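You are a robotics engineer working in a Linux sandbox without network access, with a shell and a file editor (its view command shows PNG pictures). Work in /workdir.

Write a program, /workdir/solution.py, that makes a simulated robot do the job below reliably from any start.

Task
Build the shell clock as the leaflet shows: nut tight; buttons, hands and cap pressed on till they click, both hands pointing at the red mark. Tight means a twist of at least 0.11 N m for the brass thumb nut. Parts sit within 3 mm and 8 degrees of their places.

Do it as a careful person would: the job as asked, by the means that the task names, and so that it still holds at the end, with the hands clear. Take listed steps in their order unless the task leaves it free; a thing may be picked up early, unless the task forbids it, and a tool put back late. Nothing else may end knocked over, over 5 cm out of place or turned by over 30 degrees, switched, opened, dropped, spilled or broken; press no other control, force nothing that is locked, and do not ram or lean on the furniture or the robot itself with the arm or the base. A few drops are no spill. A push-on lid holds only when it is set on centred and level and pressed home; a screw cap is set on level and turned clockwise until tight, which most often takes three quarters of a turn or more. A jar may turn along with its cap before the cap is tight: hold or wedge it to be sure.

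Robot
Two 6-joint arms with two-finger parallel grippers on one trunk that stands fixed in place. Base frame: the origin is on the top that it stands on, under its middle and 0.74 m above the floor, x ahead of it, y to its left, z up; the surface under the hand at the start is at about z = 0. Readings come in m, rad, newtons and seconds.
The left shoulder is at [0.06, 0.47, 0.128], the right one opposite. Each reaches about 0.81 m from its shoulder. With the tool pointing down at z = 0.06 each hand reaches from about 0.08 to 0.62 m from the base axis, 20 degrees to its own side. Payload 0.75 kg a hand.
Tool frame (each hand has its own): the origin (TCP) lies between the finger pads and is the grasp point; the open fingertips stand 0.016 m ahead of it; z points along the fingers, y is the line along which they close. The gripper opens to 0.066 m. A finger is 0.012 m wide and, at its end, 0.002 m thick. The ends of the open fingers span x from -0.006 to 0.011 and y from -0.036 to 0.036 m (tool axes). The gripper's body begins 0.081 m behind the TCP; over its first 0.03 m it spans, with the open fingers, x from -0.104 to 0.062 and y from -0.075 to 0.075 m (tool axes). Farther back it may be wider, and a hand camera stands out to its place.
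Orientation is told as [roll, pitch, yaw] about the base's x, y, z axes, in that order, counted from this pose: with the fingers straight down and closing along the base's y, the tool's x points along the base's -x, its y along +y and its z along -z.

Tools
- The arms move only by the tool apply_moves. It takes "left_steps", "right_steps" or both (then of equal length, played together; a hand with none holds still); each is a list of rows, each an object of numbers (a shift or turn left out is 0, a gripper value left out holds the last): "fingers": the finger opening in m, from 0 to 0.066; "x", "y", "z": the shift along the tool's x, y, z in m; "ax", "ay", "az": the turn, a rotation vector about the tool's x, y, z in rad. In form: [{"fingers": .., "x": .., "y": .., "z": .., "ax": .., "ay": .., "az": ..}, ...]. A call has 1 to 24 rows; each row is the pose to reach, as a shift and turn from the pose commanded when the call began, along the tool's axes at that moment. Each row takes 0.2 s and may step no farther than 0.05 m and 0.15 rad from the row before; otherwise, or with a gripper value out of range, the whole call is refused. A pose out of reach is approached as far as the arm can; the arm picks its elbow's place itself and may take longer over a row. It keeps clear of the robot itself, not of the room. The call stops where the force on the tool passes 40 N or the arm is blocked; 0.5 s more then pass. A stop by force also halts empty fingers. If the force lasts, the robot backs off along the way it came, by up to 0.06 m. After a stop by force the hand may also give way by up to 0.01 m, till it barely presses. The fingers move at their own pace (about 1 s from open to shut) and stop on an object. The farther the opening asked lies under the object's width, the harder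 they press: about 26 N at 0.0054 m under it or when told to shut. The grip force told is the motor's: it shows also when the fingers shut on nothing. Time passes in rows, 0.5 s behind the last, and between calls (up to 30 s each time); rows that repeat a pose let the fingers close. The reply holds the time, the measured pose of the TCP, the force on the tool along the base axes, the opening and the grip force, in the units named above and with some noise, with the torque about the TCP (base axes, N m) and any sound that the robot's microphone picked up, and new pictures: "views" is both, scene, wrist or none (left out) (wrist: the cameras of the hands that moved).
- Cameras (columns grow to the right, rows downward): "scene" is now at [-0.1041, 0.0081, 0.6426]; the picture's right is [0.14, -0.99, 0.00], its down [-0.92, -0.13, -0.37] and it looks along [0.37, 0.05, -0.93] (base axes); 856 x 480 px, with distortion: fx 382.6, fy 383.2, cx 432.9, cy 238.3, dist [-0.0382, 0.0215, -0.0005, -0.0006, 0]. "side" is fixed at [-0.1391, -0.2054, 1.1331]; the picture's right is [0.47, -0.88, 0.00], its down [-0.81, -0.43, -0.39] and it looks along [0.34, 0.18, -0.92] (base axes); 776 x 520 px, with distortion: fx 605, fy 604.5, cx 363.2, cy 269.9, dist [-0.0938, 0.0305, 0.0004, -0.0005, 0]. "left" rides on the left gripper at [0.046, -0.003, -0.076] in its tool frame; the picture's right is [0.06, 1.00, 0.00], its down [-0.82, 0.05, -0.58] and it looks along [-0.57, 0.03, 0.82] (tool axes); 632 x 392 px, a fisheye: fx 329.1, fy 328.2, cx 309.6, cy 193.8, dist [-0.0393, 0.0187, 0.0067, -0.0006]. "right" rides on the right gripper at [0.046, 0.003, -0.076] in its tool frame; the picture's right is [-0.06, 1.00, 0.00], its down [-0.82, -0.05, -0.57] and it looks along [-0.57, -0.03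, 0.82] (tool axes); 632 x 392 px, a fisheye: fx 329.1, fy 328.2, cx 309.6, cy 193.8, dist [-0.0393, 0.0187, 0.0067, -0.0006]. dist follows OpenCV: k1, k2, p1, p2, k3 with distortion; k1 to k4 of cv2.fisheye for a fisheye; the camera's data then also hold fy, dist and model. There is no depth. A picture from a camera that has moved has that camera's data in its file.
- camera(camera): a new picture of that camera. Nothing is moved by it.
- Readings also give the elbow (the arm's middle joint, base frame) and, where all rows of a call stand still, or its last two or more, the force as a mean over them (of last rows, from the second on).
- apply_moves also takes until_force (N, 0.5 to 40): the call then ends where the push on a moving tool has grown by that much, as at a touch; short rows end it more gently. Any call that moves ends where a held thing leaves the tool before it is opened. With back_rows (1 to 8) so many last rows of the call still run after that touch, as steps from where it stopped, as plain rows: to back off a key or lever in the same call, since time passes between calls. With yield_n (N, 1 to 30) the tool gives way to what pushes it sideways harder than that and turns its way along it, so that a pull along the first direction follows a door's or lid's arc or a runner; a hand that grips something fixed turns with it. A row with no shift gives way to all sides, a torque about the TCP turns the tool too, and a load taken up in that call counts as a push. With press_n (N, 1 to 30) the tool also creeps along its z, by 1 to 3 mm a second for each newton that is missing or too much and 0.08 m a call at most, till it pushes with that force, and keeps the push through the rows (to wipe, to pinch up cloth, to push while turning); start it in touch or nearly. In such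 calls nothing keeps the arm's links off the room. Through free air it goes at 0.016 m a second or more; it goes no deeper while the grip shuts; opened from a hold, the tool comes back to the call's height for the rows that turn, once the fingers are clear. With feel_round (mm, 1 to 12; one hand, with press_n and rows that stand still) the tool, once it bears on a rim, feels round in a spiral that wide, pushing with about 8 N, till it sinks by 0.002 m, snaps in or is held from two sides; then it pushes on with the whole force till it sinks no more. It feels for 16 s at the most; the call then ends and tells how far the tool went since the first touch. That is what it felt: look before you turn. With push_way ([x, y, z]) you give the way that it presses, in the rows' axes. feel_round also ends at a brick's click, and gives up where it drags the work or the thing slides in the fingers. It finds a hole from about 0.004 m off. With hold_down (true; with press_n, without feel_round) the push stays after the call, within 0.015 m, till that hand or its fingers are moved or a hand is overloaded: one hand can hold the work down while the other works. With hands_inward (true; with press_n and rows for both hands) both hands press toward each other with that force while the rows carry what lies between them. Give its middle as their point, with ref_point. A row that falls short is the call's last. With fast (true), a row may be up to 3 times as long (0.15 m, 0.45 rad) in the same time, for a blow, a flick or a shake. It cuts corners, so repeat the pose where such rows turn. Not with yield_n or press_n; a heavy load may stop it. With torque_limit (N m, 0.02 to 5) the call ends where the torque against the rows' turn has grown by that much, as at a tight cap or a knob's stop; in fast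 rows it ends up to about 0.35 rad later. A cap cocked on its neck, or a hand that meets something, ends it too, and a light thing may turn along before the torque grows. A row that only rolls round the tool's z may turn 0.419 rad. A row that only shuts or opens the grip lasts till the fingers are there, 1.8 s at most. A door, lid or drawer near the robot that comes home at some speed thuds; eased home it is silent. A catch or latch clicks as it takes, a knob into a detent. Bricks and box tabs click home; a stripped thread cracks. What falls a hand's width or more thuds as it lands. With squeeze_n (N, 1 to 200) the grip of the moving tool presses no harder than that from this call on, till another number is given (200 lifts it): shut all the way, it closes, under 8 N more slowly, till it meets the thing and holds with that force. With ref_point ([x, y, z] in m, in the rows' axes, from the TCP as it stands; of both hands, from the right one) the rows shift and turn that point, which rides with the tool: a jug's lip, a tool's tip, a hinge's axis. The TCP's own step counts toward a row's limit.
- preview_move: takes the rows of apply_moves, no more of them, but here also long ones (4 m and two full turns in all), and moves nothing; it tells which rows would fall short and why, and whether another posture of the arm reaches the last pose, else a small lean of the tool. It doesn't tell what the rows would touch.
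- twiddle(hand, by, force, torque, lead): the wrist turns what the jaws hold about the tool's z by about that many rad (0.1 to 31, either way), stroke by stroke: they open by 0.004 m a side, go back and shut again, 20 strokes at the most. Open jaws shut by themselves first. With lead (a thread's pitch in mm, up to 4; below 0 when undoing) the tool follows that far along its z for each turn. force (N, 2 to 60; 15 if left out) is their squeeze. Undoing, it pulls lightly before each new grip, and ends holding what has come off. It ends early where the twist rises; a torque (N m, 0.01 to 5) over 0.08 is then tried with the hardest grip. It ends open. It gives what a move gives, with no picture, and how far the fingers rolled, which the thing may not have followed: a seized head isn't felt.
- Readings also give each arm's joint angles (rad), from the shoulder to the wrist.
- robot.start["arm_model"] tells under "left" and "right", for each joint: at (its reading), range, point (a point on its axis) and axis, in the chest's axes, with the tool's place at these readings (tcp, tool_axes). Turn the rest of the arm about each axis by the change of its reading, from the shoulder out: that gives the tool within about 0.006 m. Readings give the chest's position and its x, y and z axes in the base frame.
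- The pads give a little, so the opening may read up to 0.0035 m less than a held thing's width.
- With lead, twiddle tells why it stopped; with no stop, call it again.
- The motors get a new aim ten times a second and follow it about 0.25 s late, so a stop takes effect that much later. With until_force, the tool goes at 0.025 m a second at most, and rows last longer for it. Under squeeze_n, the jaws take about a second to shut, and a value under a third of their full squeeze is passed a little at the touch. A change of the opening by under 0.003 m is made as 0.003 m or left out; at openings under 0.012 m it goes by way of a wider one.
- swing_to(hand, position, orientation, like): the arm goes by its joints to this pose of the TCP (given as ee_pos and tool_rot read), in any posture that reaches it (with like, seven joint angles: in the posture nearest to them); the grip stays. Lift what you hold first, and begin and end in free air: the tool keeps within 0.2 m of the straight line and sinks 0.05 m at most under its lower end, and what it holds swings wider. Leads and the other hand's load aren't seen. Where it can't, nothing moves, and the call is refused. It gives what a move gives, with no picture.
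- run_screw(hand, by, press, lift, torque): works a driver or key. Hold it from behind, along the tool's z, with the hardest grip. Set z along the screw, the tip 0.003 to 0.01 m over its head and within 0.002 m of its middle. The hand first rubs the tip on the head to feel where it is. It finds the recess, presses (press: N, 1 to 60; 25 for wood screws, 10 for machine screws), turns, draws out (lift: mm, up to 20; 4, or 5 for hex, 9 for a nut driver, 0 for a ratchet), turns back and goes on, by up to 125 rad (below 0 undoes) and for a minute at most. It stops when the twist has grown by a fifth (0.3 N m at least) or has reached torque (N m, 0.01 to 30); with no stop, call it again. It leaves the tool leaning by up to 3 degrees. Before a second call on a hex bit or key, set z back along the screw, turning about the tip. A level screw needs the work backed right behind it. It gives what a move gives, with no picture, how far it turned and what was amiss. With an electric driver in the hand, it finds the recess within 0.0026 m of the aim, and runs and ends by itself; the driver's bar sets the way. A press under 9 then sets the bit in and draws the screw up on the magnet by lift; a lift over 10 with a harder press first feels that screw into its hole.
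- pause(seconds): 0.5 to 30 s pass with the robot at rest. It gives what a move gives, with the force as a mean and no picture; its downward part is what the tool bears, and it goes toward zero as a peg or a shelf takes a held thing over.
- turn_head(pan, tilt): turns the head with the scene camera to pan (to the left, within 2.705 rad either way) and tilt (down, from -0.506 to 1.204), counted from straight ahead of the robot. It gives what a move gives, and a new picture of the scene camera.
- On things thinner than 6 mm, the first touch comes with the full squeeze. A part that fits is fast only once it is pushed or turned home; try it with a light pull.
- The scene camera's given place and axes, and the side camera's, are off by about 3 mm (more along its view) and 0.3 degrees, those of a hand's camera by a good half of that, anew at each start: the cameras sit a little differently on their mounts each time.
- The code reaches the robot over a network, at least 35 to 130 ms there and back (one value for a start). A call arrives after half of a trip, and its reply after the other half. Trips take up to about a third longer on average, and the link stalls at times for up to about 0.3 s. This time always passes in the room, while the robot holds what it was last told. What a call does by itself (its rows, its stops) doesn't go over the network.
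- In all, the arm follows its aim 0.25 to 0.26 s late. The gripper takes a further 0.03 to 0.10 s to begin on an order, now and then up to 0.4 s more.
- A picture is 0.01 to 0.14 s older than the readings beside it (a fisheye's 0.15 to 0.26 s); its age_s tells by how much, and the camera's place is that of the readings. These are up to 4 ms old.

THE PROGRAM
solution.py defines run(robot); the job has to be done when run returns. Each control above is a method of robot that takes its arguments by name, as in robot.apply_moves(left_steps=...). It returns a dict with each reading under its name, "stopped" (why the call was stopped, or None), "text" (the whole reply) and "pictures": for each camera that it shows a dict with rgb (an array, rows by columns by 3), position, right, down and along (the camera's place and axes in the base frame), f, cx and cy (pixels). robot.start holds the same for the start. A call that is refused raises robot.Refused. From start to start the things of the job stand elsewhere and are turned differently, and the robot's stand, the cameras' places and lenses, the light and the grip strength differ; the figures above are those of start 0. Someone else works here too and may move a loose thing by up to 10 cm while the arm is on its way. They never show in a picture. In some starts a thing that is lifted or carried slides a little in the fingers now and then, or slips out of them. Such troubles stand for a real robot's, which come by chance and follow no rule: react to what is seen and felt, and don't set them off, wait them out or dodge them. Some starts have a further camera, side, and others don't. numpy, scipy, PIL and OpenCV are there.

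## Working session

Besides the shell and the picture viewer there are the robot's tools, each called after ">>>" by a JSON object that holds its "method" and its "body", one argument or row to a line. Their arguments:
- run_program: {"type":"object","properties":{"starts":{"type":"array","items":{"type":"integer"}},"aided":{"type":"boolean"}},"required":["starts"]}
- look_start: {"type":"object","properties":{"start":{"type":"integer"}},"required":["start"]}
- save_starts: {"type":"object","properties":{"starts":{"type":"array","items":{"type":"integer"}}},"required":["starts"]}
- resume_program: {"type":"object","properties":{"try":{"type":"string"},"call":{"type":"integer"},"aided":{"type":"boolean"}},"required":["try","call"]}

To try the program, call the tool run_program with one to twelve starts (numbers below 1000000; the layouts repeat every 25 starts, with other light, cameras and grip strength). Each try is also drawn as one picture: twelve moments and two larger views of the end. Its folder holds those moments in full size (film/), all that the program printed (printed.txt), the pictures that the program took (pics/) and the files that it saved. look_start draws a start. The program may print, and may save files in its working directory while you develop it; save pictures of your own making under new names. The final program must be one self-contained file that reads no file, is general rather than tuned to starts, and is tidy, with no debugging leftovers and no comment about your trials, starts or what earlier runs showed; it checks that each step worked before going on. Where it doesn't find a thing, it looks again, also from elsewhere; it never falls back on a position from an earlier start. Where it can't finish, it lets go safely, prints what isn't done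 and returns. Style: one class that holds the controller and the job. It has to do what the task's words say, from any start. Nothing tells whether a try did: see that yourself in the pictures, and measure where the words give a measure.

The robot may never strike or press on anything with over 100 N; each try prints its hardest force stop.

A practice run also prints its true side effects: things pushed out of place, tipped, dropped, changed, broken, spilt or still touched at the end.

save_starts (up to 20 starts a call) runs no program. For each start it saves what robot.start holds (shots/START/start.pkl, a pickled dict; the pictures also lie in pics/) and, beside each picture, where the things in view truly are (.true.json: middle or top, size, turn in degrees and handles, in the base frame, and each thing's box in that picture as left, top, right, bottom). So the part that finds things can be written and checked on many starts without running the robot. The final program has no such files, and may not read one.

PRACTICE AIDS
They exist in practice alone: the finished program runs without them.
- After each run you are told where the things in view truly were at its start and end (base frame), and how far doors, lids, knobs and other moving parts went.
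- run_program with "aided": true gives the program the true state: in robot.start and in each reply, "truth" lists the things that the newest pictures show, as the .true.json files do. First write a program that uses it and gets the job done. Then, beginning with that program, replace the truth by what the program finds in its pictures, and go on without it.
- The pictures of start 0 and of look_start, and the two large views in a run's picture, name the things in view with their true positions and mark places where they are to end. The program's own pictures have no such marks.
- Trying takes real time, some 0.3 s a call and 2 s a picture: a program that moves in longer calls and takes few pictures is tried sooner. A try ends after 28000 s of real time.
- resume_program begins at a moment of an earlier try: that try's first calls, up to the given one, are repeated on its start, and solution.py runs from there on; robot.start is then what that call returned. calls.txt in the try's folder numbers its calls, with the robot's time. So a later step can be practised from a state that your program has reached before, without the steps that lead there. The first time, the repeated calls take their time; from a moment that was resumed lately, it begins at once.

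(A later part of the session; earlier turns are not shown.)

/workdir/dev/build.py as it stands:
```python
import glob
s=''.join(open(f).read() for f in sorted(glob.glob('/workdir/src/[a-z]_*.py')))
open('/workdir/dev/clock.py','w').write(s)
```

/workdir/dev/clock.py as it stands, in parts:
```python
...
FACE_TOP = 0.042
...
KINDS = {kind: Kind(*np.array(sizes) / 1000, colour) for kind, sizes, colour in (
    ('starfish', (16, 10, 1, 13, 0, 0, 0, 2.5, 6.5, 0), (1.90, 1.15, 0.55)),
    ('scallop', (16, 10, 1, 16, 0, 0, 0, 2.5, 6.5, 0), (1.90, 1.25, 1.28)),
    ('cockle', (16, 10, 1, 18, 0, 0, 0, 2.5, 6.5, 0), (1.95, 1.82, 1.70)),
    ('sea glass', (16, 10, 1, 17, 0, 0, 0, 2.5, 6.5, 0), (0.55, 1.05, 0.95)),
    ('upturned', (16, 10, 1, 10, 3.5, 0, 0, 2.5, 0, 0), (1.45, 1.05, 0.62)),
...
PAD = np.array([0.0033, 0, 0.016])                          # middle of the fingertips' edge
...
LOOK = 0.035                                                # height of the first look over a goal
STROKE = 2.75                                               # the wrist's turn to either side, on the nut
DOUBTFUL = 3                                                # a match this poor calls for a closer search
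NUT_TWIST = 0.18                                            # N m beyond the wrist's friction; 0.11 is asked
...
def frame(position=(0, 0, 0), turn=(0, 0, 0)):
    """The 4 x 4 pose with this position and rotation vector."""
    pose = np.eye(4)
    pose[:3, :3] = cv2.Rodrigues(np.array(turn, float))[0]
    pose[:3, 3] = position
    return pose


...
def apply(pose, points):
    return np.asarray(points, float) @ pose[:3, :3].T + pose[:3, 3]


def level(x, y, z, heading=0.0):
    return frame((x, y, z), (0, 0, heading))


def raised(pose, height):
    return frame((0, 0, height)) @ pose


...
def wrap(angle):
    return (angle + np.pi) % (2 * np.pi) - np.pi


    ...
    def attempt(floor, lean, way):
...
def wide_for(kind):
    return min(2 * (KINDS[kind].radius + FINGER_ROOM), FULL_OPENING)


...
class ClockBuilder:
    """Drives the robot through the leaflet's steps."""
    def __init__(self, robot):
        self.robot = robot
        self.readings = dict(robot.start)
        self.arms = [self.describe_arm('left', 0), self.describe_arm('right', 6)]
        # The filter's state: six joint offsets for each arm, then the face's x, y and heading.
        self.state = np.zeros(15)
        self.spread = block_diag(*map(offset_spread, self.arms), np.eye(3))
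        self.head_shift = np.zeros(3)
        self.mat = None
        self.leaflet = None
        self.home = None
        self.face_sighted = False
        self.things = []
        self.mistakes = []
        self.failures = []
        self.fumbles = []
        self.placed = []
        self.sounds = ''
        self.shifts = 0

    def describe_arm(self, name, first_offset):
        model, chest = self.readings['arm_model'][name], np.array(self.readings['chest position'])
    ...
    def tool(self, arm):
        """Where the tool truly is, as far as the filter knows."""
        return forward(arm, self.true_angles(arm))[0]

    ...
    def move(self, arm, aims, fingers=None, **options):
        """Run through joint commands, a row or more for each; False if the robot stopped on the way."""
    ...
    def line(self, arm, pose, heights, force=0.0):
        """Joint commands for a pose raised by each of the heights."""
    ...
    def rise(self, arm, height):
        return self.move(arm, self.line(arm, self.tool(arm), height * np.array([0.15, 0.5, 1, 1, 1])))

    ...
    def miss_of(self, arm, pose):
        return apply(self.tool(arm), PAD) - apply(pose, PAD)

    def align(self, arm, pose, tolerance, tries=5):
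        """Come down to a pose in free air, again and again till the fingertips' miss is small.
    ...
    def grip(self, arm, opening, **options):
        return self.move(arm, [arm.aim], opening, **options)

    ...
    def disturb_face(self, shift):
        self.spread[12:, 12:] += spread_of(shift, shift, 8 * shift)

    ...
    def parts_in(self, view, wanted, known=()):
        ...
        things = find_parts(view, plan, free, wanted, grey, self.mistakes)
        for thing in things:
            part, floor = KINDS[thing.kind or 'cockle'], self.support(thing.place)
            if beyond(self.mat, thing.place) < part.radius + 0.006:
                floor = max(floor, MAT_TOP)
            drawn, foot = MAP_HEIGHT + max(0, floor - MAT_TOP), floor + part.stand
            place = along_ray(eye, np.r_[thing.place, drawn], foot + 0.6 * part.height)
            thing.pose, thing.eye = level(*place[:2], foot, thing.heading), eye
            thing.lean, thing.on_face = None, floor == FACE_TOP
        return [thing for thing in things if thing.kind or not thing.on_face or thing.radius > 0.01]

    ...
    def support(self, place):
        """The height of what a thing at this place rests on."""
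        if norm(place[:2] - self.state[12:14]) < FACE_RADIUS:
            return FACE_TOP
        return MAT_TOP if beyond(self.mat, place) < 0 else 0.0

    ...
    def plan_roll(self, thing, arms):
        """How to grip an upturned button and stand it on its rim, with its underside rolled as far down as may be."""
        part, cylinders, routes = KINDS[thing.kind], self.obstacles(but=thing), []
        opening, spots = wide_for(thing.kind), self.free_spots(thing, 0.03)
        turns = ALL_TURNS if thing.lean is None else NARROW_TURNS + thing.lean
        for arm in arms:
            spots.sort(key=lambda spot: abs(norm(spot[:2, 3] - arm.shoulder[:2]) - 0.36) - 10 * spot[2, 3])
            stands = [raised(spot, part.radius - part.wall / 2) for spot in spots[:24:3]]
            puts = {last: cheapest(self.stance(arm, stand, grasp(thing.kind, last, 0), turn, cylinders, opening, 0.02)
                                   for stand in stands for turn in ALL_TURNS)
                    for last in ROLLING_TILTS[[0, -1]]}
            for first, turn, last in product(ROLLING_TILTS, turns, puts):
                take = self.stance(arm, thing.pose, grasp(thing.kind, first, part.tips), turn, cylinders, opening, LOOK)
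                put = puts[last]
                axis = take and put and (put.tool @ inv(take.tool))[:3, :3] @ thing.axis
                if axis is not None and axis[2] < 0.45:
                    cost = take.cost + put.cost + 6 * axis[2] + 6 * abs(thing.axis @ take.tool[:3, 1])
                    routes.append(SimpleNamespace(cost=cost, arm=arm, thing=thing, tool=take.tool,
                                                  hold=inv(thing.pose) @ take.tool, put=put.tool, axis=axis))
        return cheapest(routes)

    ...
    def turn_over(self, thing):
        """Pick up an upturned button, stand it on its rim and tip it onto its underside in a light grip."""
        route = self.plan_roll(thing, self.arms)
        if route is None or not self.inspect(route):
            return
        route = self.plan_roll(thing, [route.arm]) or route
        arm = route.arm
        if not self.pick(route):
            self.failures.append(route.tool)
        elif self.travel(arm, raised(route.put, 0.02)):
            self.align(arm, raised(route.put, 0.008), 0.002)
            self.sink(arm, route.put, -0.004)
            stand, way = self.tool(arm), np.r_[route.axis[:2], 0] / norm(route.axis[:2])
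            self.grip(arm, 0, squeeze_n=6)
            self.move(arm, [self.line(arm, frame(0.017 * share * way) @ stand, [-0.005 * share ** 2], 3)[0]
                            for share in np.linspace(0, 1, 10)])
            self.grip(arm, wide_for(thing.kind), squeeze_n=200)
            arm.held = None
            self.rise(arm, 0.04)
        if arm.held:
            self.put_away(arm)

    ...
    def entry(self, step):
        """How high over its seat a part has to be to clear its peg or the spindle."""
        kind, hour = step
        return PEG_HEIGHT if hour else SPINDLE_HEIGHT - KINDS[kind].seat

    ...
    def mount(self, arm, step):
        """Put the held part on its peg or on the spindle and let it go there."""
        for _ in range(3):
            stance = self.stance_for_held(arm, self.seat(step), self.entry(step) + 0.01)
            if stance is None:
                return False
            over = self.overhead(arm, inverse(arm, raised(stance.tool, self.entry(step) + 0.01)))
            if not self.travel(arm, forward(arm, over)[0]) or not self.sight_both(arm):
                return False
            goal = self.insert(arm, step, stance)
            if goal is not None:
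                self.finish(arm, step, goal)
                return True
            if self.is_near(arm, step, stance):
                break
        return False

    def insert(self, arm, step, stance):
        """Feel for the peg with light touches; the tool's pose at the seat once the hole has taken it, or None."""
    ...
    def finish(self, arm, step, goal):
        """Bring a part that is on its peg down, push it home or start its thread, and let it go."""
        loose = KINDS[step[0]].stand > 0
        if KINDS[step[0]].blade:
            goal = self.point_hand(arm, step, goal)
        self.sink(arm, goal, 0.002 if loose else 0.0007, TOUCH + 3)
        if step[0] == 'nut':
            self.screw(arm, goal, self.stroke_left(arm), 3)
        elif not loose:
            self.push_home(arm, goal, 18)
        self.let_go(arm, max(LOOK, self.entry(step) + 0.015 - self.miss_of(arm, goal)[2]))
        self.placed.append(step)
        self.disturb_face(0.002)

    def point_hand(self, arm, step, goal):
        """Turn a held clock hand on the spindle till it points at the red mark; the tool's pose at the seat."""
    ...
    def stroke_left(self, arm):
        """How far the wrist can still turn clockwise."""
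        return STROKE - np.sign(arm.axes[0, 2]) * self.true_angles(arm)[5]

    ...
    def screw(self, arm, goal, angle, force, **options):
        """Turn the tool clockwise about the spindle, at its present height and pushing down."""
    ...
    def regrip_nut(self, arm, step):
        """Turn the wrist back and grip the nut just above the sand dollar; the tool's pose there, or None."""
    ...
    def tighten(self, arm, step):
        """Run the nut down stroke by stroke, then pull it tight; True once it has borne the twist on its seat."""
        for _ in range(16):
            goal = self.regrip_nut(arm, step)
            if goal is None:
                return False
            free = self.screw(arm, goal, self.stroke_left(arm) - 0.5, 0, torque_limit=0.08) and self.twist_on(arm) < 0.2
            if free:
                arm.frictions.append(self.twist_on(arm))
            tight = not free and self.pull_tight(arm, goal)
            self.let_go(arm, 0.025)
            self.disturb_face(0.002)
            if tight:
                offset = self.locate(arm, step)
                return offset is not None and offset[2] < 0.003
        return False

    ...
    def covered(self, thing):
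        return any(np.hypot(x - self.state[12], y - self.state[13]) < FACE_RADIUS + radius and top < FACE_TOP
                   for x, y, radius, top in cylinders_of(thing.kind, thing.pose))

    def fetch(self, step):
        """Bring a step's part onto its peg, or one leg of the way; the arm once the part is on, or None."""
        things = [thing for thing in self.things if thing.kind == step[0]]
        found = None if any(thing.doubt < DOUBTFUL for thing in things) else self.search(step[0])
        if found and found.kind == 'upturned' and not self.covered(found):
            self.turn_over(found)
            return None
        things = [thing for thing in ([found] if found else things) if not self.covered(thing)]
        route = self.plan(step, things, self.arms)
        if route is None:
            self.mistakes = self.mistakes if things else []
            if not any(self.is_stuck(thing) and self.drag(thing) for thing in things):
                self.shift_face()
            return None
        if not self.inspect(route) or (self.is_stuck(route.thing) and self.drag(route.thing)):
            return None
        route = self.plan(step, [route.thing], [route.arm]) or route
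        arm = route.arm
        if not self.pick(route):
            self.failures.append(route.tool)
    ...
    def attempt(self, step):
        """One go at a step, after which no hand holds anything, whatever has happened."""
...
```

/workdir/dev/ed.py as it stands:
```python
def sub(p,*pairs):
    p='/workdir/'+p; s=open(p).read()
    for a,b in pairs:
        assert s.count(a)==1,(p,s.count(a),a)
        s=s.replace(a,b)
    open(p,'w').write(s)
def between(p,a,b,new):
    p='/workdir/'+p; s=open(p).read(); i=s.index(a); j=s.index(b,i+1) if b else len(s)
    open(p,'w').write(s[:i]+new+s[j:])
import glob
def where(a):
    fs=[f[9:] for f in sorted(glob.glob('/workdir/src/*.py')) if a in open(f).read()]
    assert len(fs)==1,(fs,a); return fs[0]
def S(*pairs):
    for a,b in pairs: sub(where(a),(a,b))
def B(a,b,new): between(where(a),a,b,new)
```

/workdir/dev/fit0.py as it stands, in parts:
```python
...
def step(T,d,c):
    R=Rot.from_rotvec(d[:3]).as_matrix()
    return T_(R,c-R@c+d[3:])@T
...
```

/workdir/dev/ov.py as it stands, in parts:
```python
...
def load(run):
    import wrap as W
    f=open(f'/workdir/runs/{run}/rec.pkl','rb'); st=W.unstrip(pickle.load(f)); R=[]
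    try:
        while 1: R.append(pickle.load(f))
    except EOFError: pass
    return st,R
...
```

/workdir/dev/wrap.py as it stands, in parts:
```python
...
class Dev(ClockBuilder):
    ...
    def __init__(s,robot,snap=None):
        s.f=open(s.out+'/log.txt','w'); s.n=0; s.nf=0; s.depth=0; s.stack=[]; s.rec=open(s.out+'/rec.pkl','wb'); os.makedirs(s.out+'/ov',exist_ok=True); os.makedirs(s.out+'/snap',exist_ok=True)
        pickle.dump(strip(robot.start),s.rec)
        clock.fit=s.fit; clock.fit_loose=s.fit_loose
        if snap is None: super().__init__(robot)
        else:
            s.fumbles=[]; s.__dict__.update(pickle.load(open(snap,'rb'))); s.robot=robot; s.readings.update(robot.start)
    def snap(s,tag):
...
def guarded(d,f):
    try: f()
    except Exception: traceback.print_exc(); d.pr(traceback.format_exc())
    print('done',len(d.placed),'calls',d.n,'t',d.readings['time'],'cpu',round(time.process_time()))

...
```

View /workdir/view/a.png

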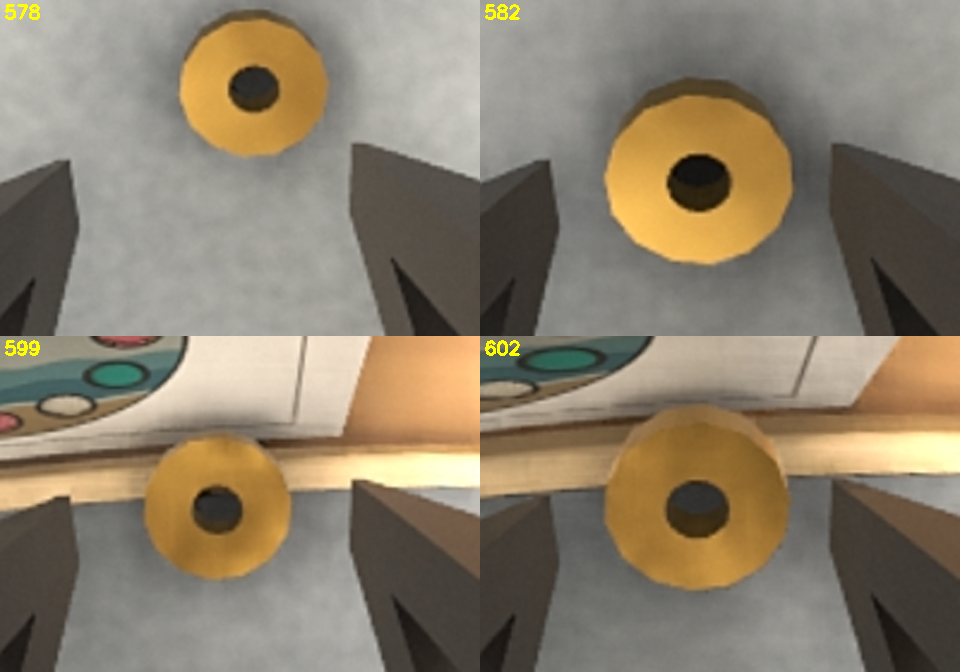

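```bash
cd /workdir; for d in runs/02[458]_*; do echo -n "${d#runs/} "; awk '/PLAN \(.nut/{f=1} f&&/insert -> pose/{g=1} g&&/sink held-seat/{l=$0} g&&/screw held/{print l; exit}' $d/log.txt | sed 's/.*held-seat//; s/F .*//' | tr -d '\n'; echo " strokes $(grep -c 'regrip_nut -> pose' $d/log.txt) slips $(grep -c 'left the tool' $d/log.txt)"; done | paste - - ; grep -h -B12 "left the tool" runs/028_*/log.txt | grep "PLAN\|left the tool" | cut -c1-100
cd dev; python - <<'E'
from ed import *
S(("        self.shifts = 0\n","        self.shifts = 0\n        self.nut_inverted = False\n"),
("""                self.finish(arm, step, goal)
                return True
""","""                return self.finish(arm, step, goal)
"""),
('''        """Bring a part that is on its peg down, push it home or start its thread, and let it go."""
''','''        """Bring a part that is on its peg down, push it home or start its thread, and let it go.

        False, with the nut lifted off again, if it slides past its thread: it is then to be turned over.
        """
'''),
("""        if step[0] == 'nut':
            self.screw(arm, goal, self.stroke_left(arm), 3)
""","""        if step[0] == 'nut':
            if self.miss_of(arm, goal)[2] < 0.002:
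                self.nut_inverted = True
                self.move(arm, self.line(arm, goal, np.linspace(0, self.entry(step) + 0.01, 16)))
                return False
            self.screw(arm, goal, self.stroke_left(arm), 3)
"""),
("""        self.placed.append(step)
        self.disturb_face(0.002)
""","""        self.placed.append(step)
        self.disturb_face(0.002)
        return True
"""),
("        for _ in range(16):\n            goal = self.regrip_nut(arm, step)","        for _ in range(MOST_STROKES - sum(len(other.frictions) for other in self.arms)):\n            goal = self.regrip_nut(arm, step)"),
("DOUBTFUL = 3 ","MOST_STROKES = 16                                           # free strokes, about twice what the thread takes\nDOUBTFUL = 3 "),
('"""Pick up an upturned button, stand it on its rim and tip it onto its underside in a light grip."""','"""Pick up a part that lies upside down, stand it on its rim and tip it over in a light grip."""'),
('"""How to grip an upturned button and stand it on its rim, with its underside rolled as far down as may be."""','"""How to grip an upturned part and stand it on its rim, with its underside rolled as far down as may be."""'),
("""            self.move(arm, [self.line(arm, frame(0.017 * share * way) @ stand, [-0.005 * share ** 2], 3)[0]
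                            for share in np.linspace(0, 1, 10)])
            self.grip(arm, wide_for(thing.kind), squeeze_n=200)
            arm.held = None
""","""            radius = KINDS[thing.kind].radius
            self.move(arm, [self.line(arm, frame(1.06 * radius * share * way) @ stand, [-0.31 * radius * share ** 2], 3)[0]
                            for share in np.linspace(0, 1, 10)])
            self.grip(arm, wide_for(thing.kind), squeeze_n=200)
            arm.held, self.nut_inverted = None, False
""".replace("""            self.move(arm, [self.line(arm, frame(1.06 * radius * share * way) @ stand, [-0.31 * radius * share ** 2], 3)[0]
                            for share in np.linspace(0, 1, 10)])
""","""            arc = [radius * (1.06 * share * way - (0, 0, 0.31 * share ** 2)) for share in np.linspace(0, 1, 10)]
            self.move(arm, [self.line(arm, frame(shift) @ stand, [0], 3)[0] for shift in arc])
""")),
("""        things = [thing for thing in ([found] if found else things) if not self.covered(thing)]
""","""        things = [thing for thing in ([found] if found else things) if not self.covered(thing)]
        if things and self.nut_inverted:
            self.turn_over(things[0])
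            return None
"""),
("thing.lean, thing.on_face = None, floor == FACE_TOP","thing.axis, thing.lean, thing.on_face = np.array([0, 0, 1.0]), None, floor == FACE_TOP"),
)
sub('dev/wrap.py',("s.fumbles=[]; s.__dict__","s.fumbles=[]; s.nut_inverted=False; s.__dict__"))
E
python build.py; awk 'length>120{print FILENAME": "FNR": "length}' clock.py; cat > ../solution.py <<'E'
import sys; sys.path.insert(0,'/workdir/dev')
from wrap import *
clock.MOST_STROKES=1
def run(robot):
    d=Dev(robot,'/workdir/runs/028_start122/snap/0592_nut.pkl')
    def job():
        for _ in range(5):
            d.attempt(('nut',None))
            if ('nut',None) in d.placed: break
    guarded(d,job)
E
python - <<'E'
import sys; sys.path.insert(0,'/workdir/dev')
from wrap import *
import pickle
d=ClockBuilder.__new__(ClockBuilder); d.__dict__.update(pickle.load(open('/workdir/runs/028_start122/snap/0589_mount.pkl','rb'))); d.fumbles=[]
t=SimpleNamespace(kind='nut',pose=level(.18,-.12,.012),axis=np.array([0,0,1.]),lean=None,radius=.012); d.things.append(t)
t0=time.process_time(); r=d.plan_roll(t,d.arms); print(r.arm.name,r.cost,r.axis*100,r.put[:3,3]*1000,time.process_time()-t0)
E
```

```text
024_start29  [-0.2  0.5  5.5]  strokes 8 slips 0	024_start40  [-0.3 -1.1  5.3]  strokes 8 slips 0
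024_start43  [-0.6 -0.4  5.2]  strokes 9 slips 0	024_start53  [0.0 0.6 5.1]  strokes 9 slips 0
024_start58  [0.0 0.3 5.2]  strokes 8 slips 0	024_start74  [0.5 0.2 5.6]  strokes 8 slips 0
025_start41  [0.2 1.0 4.5]  strokes 9 slips 0	025_start42  [-0.0 -0.6  5.0]  strokes 8 slips 0
025_start48  [0.4 1.2 4.9]  strokes 8 slips 0	025_start51  [ 0.4 -0.4  4.9]  strokes 8 slips 0
025_start52  [ 0.8 -0.5  4.3]  strokes 8 slips 0	025_start55  [0.5 0.0 5.1]  strokes 8 slips 0
025_start63  [ 0.1 -0.2  4.8]  strokes 9 slips 0	025_start75  [ 0.6 -0.5  4.9]  strokes 9 slips 0
028_start106  [0.2 1.2 5.4]  strokes 10 slips 0	028_start107  [-0.1  0.3  5.5]  strokes 9 slips 0
028_start109  [-0.1  0.3  5.2]  strokes 8 slips 0	028_start110  [-0.1  0.4  5.3]  strokes 8 slips 0
028_start111  [0.5 0.1 5.2]  strokes 8 slips 0	028_start112  [-0.3  1.2 10.2]  strokes 8 slips 0
028_start116  [-0.1  0.3  5.1]  strokes 8 slips 0	028_start119  [-0.1 -0.0  5.3]  strokes 8 slips 0
028_start120  [ 0.5 -0.7  4.5]  strokes 8 slips 0	028_start121  [-0.3  0.4  5.1]  strokes 9 slips 0
028_start122  [-0.0  0.8  0.2]  strokes 268 slips 1	028_start133  [-0.0  0.3  5.3]  strokes 8 slips 0
 590 TEXT ['stopped in row 5 (right hand): the held thing left the tool; the commanded pose is now t
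right 1.3431194485732223 [-70.2 -70.2  12.2] [ 353.4 -186.6   37.1] 0.9830592600000001
```

>>> {"method": "resume_program", "body": {
  "try": "028_start122",
  "call": 592,
  "aided": true
}}

```text
start 122: the program ran to its end; ended at 1333 s after 125 calls; force stops 0; side effects: none; picture: runs/029_start122/film.png
truly, at the start (base frame, m): clock face middle [0.296, -0.006, 0.049], turned -90.0 degrees; cork washer middle [0.196, -0.206, 0.022], turned 90.0 degrees; drilled sand dollar middle [0.296, -0.206, 0.024], turned 90.0 degrees; starfish button middle [0.256, 0.314, 0.019], turned -90.0 degrees; scallop button middle [0.38, 0.354, 0.02], turned -26.0 degrees; scallop button middle [0.259, 0.18, 0.02], turned -165.0 degrees; scallop button middle [0.386, 0.207, 0.02], turned 179.0 degrees; cockle button middle [0.336, 0.174, 0.021], turned -90.0 degrees; cockle button middle [0.087, 0.261, 0.009], turned 114.0 degrees; cockle button middle [0.336, 0.244, 0.021], turned -90.0 degrees; cockle button middle [0.411, 0.244, 0.021], turned -90.0 degrees; sea glass button middle [0.099, 0.091, 0.009], turned 77.0 degrees; sea glass button middle [0.336, 0.314, 0.021], turned -90.0 degrees; sea glass button middle [0.256, 0.244, 0.021], turned -90.0 degrees; sea glass button middle [0.181, 0.314, 0.021], turned -90.0 degrees; brass thumb nut middle [0.391, -0.169, 0.016], turned -180.0 degrees
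truly, at the end (base frame, m): clock face middle [0.222, 0.145, 0.049], turned -91.0 degrees; cork washer middle [0.223, 0.145, 0.044], turned 83.0 degrees; drilled sand dollar middle [0.223, 0.146, 0.05], turned 105.0 degrees; starfish button middle [0.311, 0.144, 0.049], turned -106.0 degrees; scallop button middle [0.223, 0.234, 0.05], turned -42.0 degrees; scallop button middle [0.133, 0.146, 0.05], turned 149.0 degrees; scallop button middle [0.222, 0.056, 0.05], turned 14.0 degrees; cockle button middle [0.3, 0.189, 0.051], turned -106.0 degrees; cockle button middle [0.146, 0.19, 0.051], turned 138.0 degrees; cockle button middle [0.299, 0.1, 0.051], turned -121.0 degrees; cockle button middle [0.145, 0.101, 0.051], turned -135.0 degrees; sea glass button middle [0.177, 0.069, 0.051], turned 0.0 degrees; sea glass button middle [0.268, 0.222, 0.051], turned -120.0 degrees; sea glass button middle [0.179, 0.223, 0.051], turned -166.0 degrees; sea glass button middle [0.266, 0.068, 0.051], turned -151.0 degrees; brass thumb nut middle [0.398, -0.298, 0.024], turned 75.0 degrees
done 14 calls 717 t 1333.2 cpu 29
```

```bash
cd /workdir; grep -v "fit \|  off\|align x\|sink ->\|sink tip" runs/029_start122/log.txt | cut -c1-175 | awk '!/sink held/ || /F.*(1[0-9]\.|[7-9]\.)[0-9]\] T/' | head -80
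```

```text
 595 survey True face [298.5  -2.3 -13.6] nut:1.6 hou:1.9 min:2.2 cap:0.8 ?:inf ?:inf ?:inf
 595 PLAN ('nut', None) t=1088 right cost 3.5 at [ 467.8 -209.4   12.0] turn 180 tilt 10 spot [ 160.0 -100.0   12.0] cpu 2.7
 599 NOTE truth brass thumb nut [ 459.0 -207.0   16.0] 5.0 tilt 180 [0.012, 0.02]
 599 inspect -> True
 599 replan ('nut', None) t=1102 right cost 2.0 at [ 462.0 -209.1   11.6] turn 180 tilt 0 spot None cpu 0.1
 608 pick tip [ 461.5 -209.5   13.4] F [ 0.1 -0.2  2.9] T 0.01 op 23.8/33 
 609 NOTE truth brass thumb nut [ 453.0 -212.0   31.0] 5.0 tilt 178 [0.026, 0.036]
 609 pick -> True
 616 descend held-seat [ 0.5 -0.1 21.2] F [0.7 2.0 2.5] T 0.06 J7 0.06 op 23.8 
 620 insert -> pose
 626 sink held-seat [-0.2  0.6  0.5] F [0.9 1.8 7.8] T 0.02 J7 0.06 op 23.4 
 627 finish held-seat [-2.0 -4.3 32.0] F [-0.1  0.7 -3.6] T -0.05 J7 0.06 op 23.4 
 627 mount -> False
 635 sink held-seat [-137.2  -58.6  -40.0] F [0.1 0.5 8.6] T -0.05 J7 0.28 op 23.4 
 636 set_down held-seat [-137.0  -58.4  -39.9] F [0.3 1.0 0.3] T 0.03 J7 0.28 op 32.5 
 637 set_down -> True
 637 STEP ('nut', None) False
 639 survey True face [298.6  -2.3 -13.8] nut:1.9 hou:1.8 min:2.1 cap:0.9 ?:inf ?:inf ?:inf
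 639 NOTE roll right cost 1.2 at [163.8 -58.4  12.0] axis0 [  0.0   0.0 100.0] turn 75 tilt 48 put [ 430.7 -302.9   34.3] tilt 35 axis [ 95.9 -25.7  12.2] cpu 1.4
 642 NOTE truth brass thumb nut [158.0 -61.0  16.0] -112.0 tilt 180 [0.012, 0.02]
 642 inspect -> True
 642 NOTE roll right cost 1.3 at [160.1 -58.0  13.8] axis0 [ -0.9  -0.9 100.0] turn 75 tilt 48 put [ 410.7 -302.9   34.3] tilt 35 axis [ 95.9 -25.0  13.3] cpu 1.1
 651 pick tip [161.4 -60.5  18.3] F [ 1.0 -0.5  2.6] T 0.02 op 22.0/33 
 652 NOTE truth brass thumb nut [160.0 -68.0  35.0] -130.0 tilt 178 [0.03, 0.039]
 652 pick -> True
 657 sink held-seat [  99.1 -295.5  -30.0] F [ 1.4 -0.8  7.1] T 0.02 J7 0.48 op 22.0 
 658 turn_over held-seat [ 100.2 -296.0  -31.0] F [ 1.5 -1.1  6.5] T -0.08 J7 0.48 op 22.7 {'squeeze_n': 6}
 659 turn_over held-seat [ 103.5 -297.1  -36.3] F [-6.6 -1.0  6.5] T -0.02 J7 0.48 op 22.7 
 660 turn_over held-seat [ 105.2 -299.1  -40.2] F [-6.8 -2.2  0.8] T -0.01 J7 0.48 op 36.7 {'squeeze_n': 200}
 661 turn_over -> None
 661 STEP ('nut', None) False
 663 survey True face [298.6  -2.3 -13.8] nut:2.1 hou:1.7 min:2.1 cap:0.9 ?:inf ?:inf ?:inf
 663 PLAN ('nut', None) t=1229 right cost 0.6 at [ 409.4 -300.0   12.0] turn 29 tilt 0 spot None cpu 0.1
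 666 NOTE truth brass thumb nut [ 398.0 -298.0   24.0] 75.0 tilt 90 [0.007, 0.04]
 666 inspect -> False
 666 STEP ('nut', None) False
 668 survey True face [298.6  -2.3 -13.8] nut:3.6 hou:1.8 min:2.1 cap:0.9 ?:inf ?:inf ?:inf
 670 NOTE parts nut:3.7[486.0 222.0]
 671 search -> nut
 671 PLAN ('nut', None) t=1248 left cost 4.9 at [486.3 210.6   9.3] turn 132 tilt 20 spot [ 160.0 -140.0   12.0] cpu 2.6
 675 NOTE truth brass thumb nut [ 398.0 -298.0   24.0] 75.0 tilt 90 [0.007, 0.04]
 675 inspect -> False
 675 STEP ('nut', None) False
 678 survey True face [298.6  -2.3 -13.8] nut:3.6 hou:1.7 min:2.1 cap:0.9 ?:inf ?:inf ?:inf
 680 NOTE parts 
 682 NOTE parts 
 684 NOTE parts nut:2.9[246.0 390.0]
 686 NOTE parts 
 688 NOTE parts nut:3.8[478.0 182.0]
 689 search -> nut
 689 PLAN ('nut', None) t=1289 None cpu 2.1
 689 is_stuck -> True
 689 NOTE drag None cpu 0.3
 689 drag -> False
 700 shift_face tip [299.0  -4.0  61.7] F [ 1.0 -0.6  3.1] T -0.01 op 6.6/33 
 702 shift_face tip [227.9 146.2  81.3] F [ 2.5 -5.4 -6.5] T 0.05 op 5.3/34 
 715 shift_face tip [228.0 145.6  64.4] F [ 0.1  0.0 -0.7] T 0.01 op 24.5/0 
 717 shift_face -> True
 717 STEP ('nut', None) False
```

```bash
cd /workdir; ls -l --time-style=+%H:%M:%S runs/029_start122/snap runs/029_start122/log.txt | awk '{print $6,$7}' | tr '\n' ';'; cd dev; python - <<'E'
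from ed import *
S(("""            arm.held, self.nut_inverted = None, False
            self.rise(arm, 0.04)
""","""            arm.held, self.nut_inverted = None, False
            self.topple(arm, way, 1.55 * radius)
"""),
("""    def drag(self, thing):""",'''    def topple(self, arm, way, height):
        """Sweep the shut fingertips this way and so high over a part just let go, in case it stands on its rim."""
        tips = apply(self.tool(arm), PAD)
        over = raised(self.tool(arm), self.support(tips) + height - tips[2])
        self.rise(arm, 0.035)
        self.grip(arm, 0)
        if self.align(arm, frame(-0.028 * way) @ over, 0.001, 2):
            self.move(arm, [self.line(arm, frame(along * way) @ over, [0])[0]
                            for along in np.linspace(-0.028, 0.018, 20)])
        self.rise(arm, LOOK)

    def drag(self, thing):'''))
E
python build.py; awk 'length>120{print FILENAME": "FNR": "length}' clock.py; python -c "import clock"
```

```text
20:07:10 runs/029_start122/log.txt; ; ; ;19:59:39 0592_nut.pkl;20:00:29 0609_mount.pkl;20:01:18 0620_finish.pkl;20:02:21 0637_nut.pkl;20:03:52 0661_nut.pkl;20:04:08 0666_nut.pkl;20:04:45 0675_nut.pkl;
```

```bash
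cd /workdir; sed -i 's/MOST_STROKES=1/MOST_STROKES=0/; s/range(5)/range(3)/' solution.py
```

```text
(no output)
```

>>> {"method": "resume_program", "body": {
  "try": "028_start122",
  "call": 592,
  "aided": true
}}

```text
start 122: the program ran to its end; ended at 1309 s after 111 calls; force stops 0; side effects: none; picture: runs/030_start122/film.png
truly, at the start (base frame, m): clock face middle [0.296, -0.006, 0.049], turned -90.0 degrees; cork washer middle [0.196, -0.206, 0.022], turned 90.0 degrees; drilled sand dollar middle [0.296, -0.206, 0.024], turned 90.0 degrees; starfish button middle [0.256, 0.314, 0.019], turned -90.0 degrees; scallop button middle [0.38, 0.354, 0.02], turned -26.0 degrees; scallop button middle [0.259, 0.18, 0.02], turned -165.0 degrees; scallop button middle [0.386, 0.207, 0.02], turned 179.0 degrees; cockle button middle [0.336, 0.174, 0.021], turned -90.0 degrees; cockle button middle [0.087, 0.261, 0.009], turned 114.0 degrees; cockle button middle [0.336, 0.244, 0.021], turned -90.0 degrees; cockle button middle [0.411, 0.244, 0.021], turned -90.0 degrees; sea glass button middle [0.099, 0.091, 0.009], turned 77.0 degrees; sea glass button middle [0.336, 0.314, 0.021], turned -90.0 degrees; sea glass button middle [0.256, 0.244, 0.021], turned -90.0 degrees; sea glass button middle [0.181, 0.314, 0.021], turned -90.0 degrees; brass thumb nut middle [0.391, -0.169, 0.016], turned -180.0 degrees
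truly, at the end (base frame, m): clock face middle [0.294, -0.004, 0.049], turned -91.0 degrees; drilled sand dollar middle [0.294, -0.004, 0.05], turned 105.0 degrees; starfish button middle [0.383, -0.005, 0.049], turned -106.0 degrees; scallop button middle [0.295, 0.085, 0.05], turned -42.0 degrees; scallop button middle [0.205, -0.003, 0.05], turned 149.0 degrees; scallop button middle [0.293, -0.093, 0.05], turned 13.0 degrees; cockle button middle [0.371, 0.04, 0.051], turned -106.0 degrees; cockle button middle [0.217, 0.042, 0.051], turned 138.0 degrees; cockle button middle [0.37, -0.049, 0.051], turned -122.0 degrees; cockle button middle [0.216, -0.047, 0.051], turned -135.0 degrees; sea glass button middle [0.248, -0.08, 0.051], turned 0.0 degrees; sea glass button middle [0.339, 0.073, 0.051], turned -121.0 degrees; sea glass button middle [0.25, 0.074, 0.051], turned -166.0 degrees; sea glass button middle [0.337, -0.082, 0.051], turned -151.0 degrees; brass thumb nut middle [0.294, -0.004, 0.061], turned -162.0 degrees; hour hand middle [0.219, -0.272, 0.016], turned 25.0 degrees
done 15 calls 703 t 1308.7 cpu 10
```

```bash
cd /workdir; awk '$1>=625' runs/030_start122/log.txt | grep -v "fit \|  off\|sink ->\|sink tip" | cut -c1-150 | grep -v "align x.*True" | tail -48
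```

```text
 637 sink held-seat [-137.3  -59.2  -39.8] F [ 0.5 -1.7  7.0] T -0.03 J7 0.02 op 23.4 
 638 set_down held-seat [-137.7  -59.6  -39.7] F [-0.2 -2.1 -0.6] T -0.01 J7 0.02 op 32.5 
 639 set_down -> True
 639 STEP ('nut', None) False
 641 survey True face [298.5  -2.2 -13.4] nut:1.9 hou:1.8 min:2.1 cap:0.8 ?:inf ?:inf ?:inf
 641 NOTE roll right cost 1.1 at [163.8 -60.4  12.0] axis0 [  0.0   0.0 100.0] turn 75 tilt 48 put [ 430.7 -302.9   34.3] tilt 35 axis [ 95.9 -25.7  1
 644 NOTE truth brass thumb nut [158.0 -62.0  16.0] -98.0 tilt 180 [0.012, 0.02]
 644 inspect -> True
 644 NOTE roll right cost 1.3 at [159.9 -58.1  13.7] axis0 [ -1.2  -1.0 100.0] turn 75 tilt 48 put [ 410.7 -302.9   34.3] tilt 35 axis [ 95.9 -24.7  1
 652 pick tip [158.9 -59.0  19.5] F [-0.3  1.4  2.3] T 0.05 op 22.0/33 
 653 NOTE truth brass thumb nut [157.0 -65.0  36.0] -82.0 tilt 178 [0.031, 0.041]
 653 pick -> True
 658 sink held-seat [  99.2 -293.4  -28.4] F [1.3 0.7 1.2] T -0.04 J7 0.47 op 22.0 
 659 sink held-seat [  99.2 -293.6  -29.6] F [0.2 0.0 6.0] T -0.04 J7 0.47 op 22.0 
 660 sink held-seat [  99.2 -293.6  -29.7] F [1.3 0.2 7.8] T -0.02 J7 0.47 op 22.0 
 661 turn_over held-seat [  99.6 -293.3  -31.9] F [2.0 0.9 5.2] T -0.03 J7 0.47 op 22.7 {'squeeze_n': 6}
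 662 turn_over held-seat [ 106.1 -295.1  -35.2] F [-7.7 -2.2  5.5] T -0.10 J7 0.47 op 23.1 
 663 turn_over held-seat [ 106.6 -296.8  -38.4] F [-5.5 -1.9 -0.1] T -0.02 J7 0.47 op 36.7 {'squeeze_n': 200}
 665 turn_over tip [ 401.0 -303.1   41.6] F [-2.1 -0.7 -2.8] T 0.00 op 0.0/26 
 668 turn_over tip [ 418.5 -305.7   26.7] F [-7.0 -1.2  0.5] T -0.12 op 0.0/25 
 669 turn_over -> None
 669 STEP ('nut', None) False
 671 survey True face [298.5  -2.2 -13.4] nut:1.8 hou:1.7 min:2.1 cap:0.8 ?:inf ?:inf ?:inf
 671 PLAN ('nut', None) t=1249 right cost 0.6 at [ 419.5 -300.0   12.0] turn 29 tilt 0 spot None cpu 0.1
 674 NOTE truth brass thumb nut [ 413.0 -299.0   16.0] -37.0 tilt 0 [0.012, 0.02]
 674 inspect -> True
 674 replan ('nut', None) t=1256 right cost 0.6 at [ 415.0 -301.9   11.8] turn 29 tilt 0 spot None cpu 0.0
 682 pick tip [ 414.0 -302.0   13.5] F [1.8 1.5 5.8] T 0.00 op 22.0/33 
 683 NOTE truth brass thumb nut [ 406.0 -303.0   33.0] -38.0 tilt 2 [0.028, 0.037]
 683 pick -> True
 690 descend held-seat [ 0.5  0.8 20.2] F [0.7 1.9 1.9] T 0.01 J7 0.06 op 22.0 
 691 sink held-seat [ 0.3  0.2 16.7] F [0.9 1.7 1.1] T 0.00 J7 0.06 op 22.0 
 692 sink held-seat [ 0.1  0.3 16.0] F [0.9 2.7 1.5] T 0.00 J7 0.06 op 22.0 
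 693 sink held-seat [ 0.2  0.1 14.6] F [1.4 1.9 0.8] T -0.01 J7 0.06 op 22.0 
 694 sink held-seat [ 0.3  0.5 13.7] F [0.6 0.9 1.7] T 0.01 J7 0.06 op 22.0 
 694 insert -> pose
 695 sink held-seat [ 0.6  0.4 11.2] F [0.5 1.2 1.3] T 0.00 J7 0.06 op 22.0 
 696 sink held-seat [0.5 0.6 9.8] F [0.8 1.9 3.4] T 0.00 J7 0.06 op 22.0 
 697 sink held-seat [0.0 0.5 5.7] F [1.0 1.1 5.4] T -0.01 J7 0.06 op 22.0 
 698 sink held-seat [0.0 0.5 5.7] F [ 1.6  2.8 10.8] T 0.00 J7 0.06 op 22.0 
 700 screw held-seat [-0.5  1.2  5.1] F [-0.1  0.9  2.6] T 0.08 J7 2.74 op 22.0 
 701 finish held-seat [-0.4 -0.3  3.5] F [1.6 3.3 1.5] T 0.08 J7 2.74 op 31.1 
 702 mount -> True
 703 NOTE truth brass thumb nut [294.0  -4.0  61.0] -162.0 tilt 0 [0.057, 0.065]
 703 locate -> [-0.2 -0.0  4.9 -7.3 -0.8 -0.0]
 703 tighten -> False
 703 fasten -> False
 703 STEP ('nut', None) False
```

```bash
cd /workdir; cp dev/clock.py solution.py; cp solution.py final_v1.py; grep -n "^import\|^from\|open(\|print(\|^class \|truth" solution.py; grep -n -i "trial\|debug\|earlier run\|start [0-9]" solution.py; wc -l solution.py; python -c "import solution"
```

```text
9:from collections import namedtuple
10:from functools import partial
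11:from itertools import product
12:from types import SimpleNamespace
14:import cv2
15:import numpy as np
16:from numpy.linalg import inv, norm
17:from scipy import ndimage
18:from scipy.linalg import block_diag
19:from scipy.optimize import linear_sum_assignment
708:class ClockBuilder:
1818:            print('Breaking off a go at the', step[0], 'because of:', repr(error))
1835:            print(f'Not done: {kind} at {hour}' if hour else f'Not done: {kind}')
1839 solution.py
```

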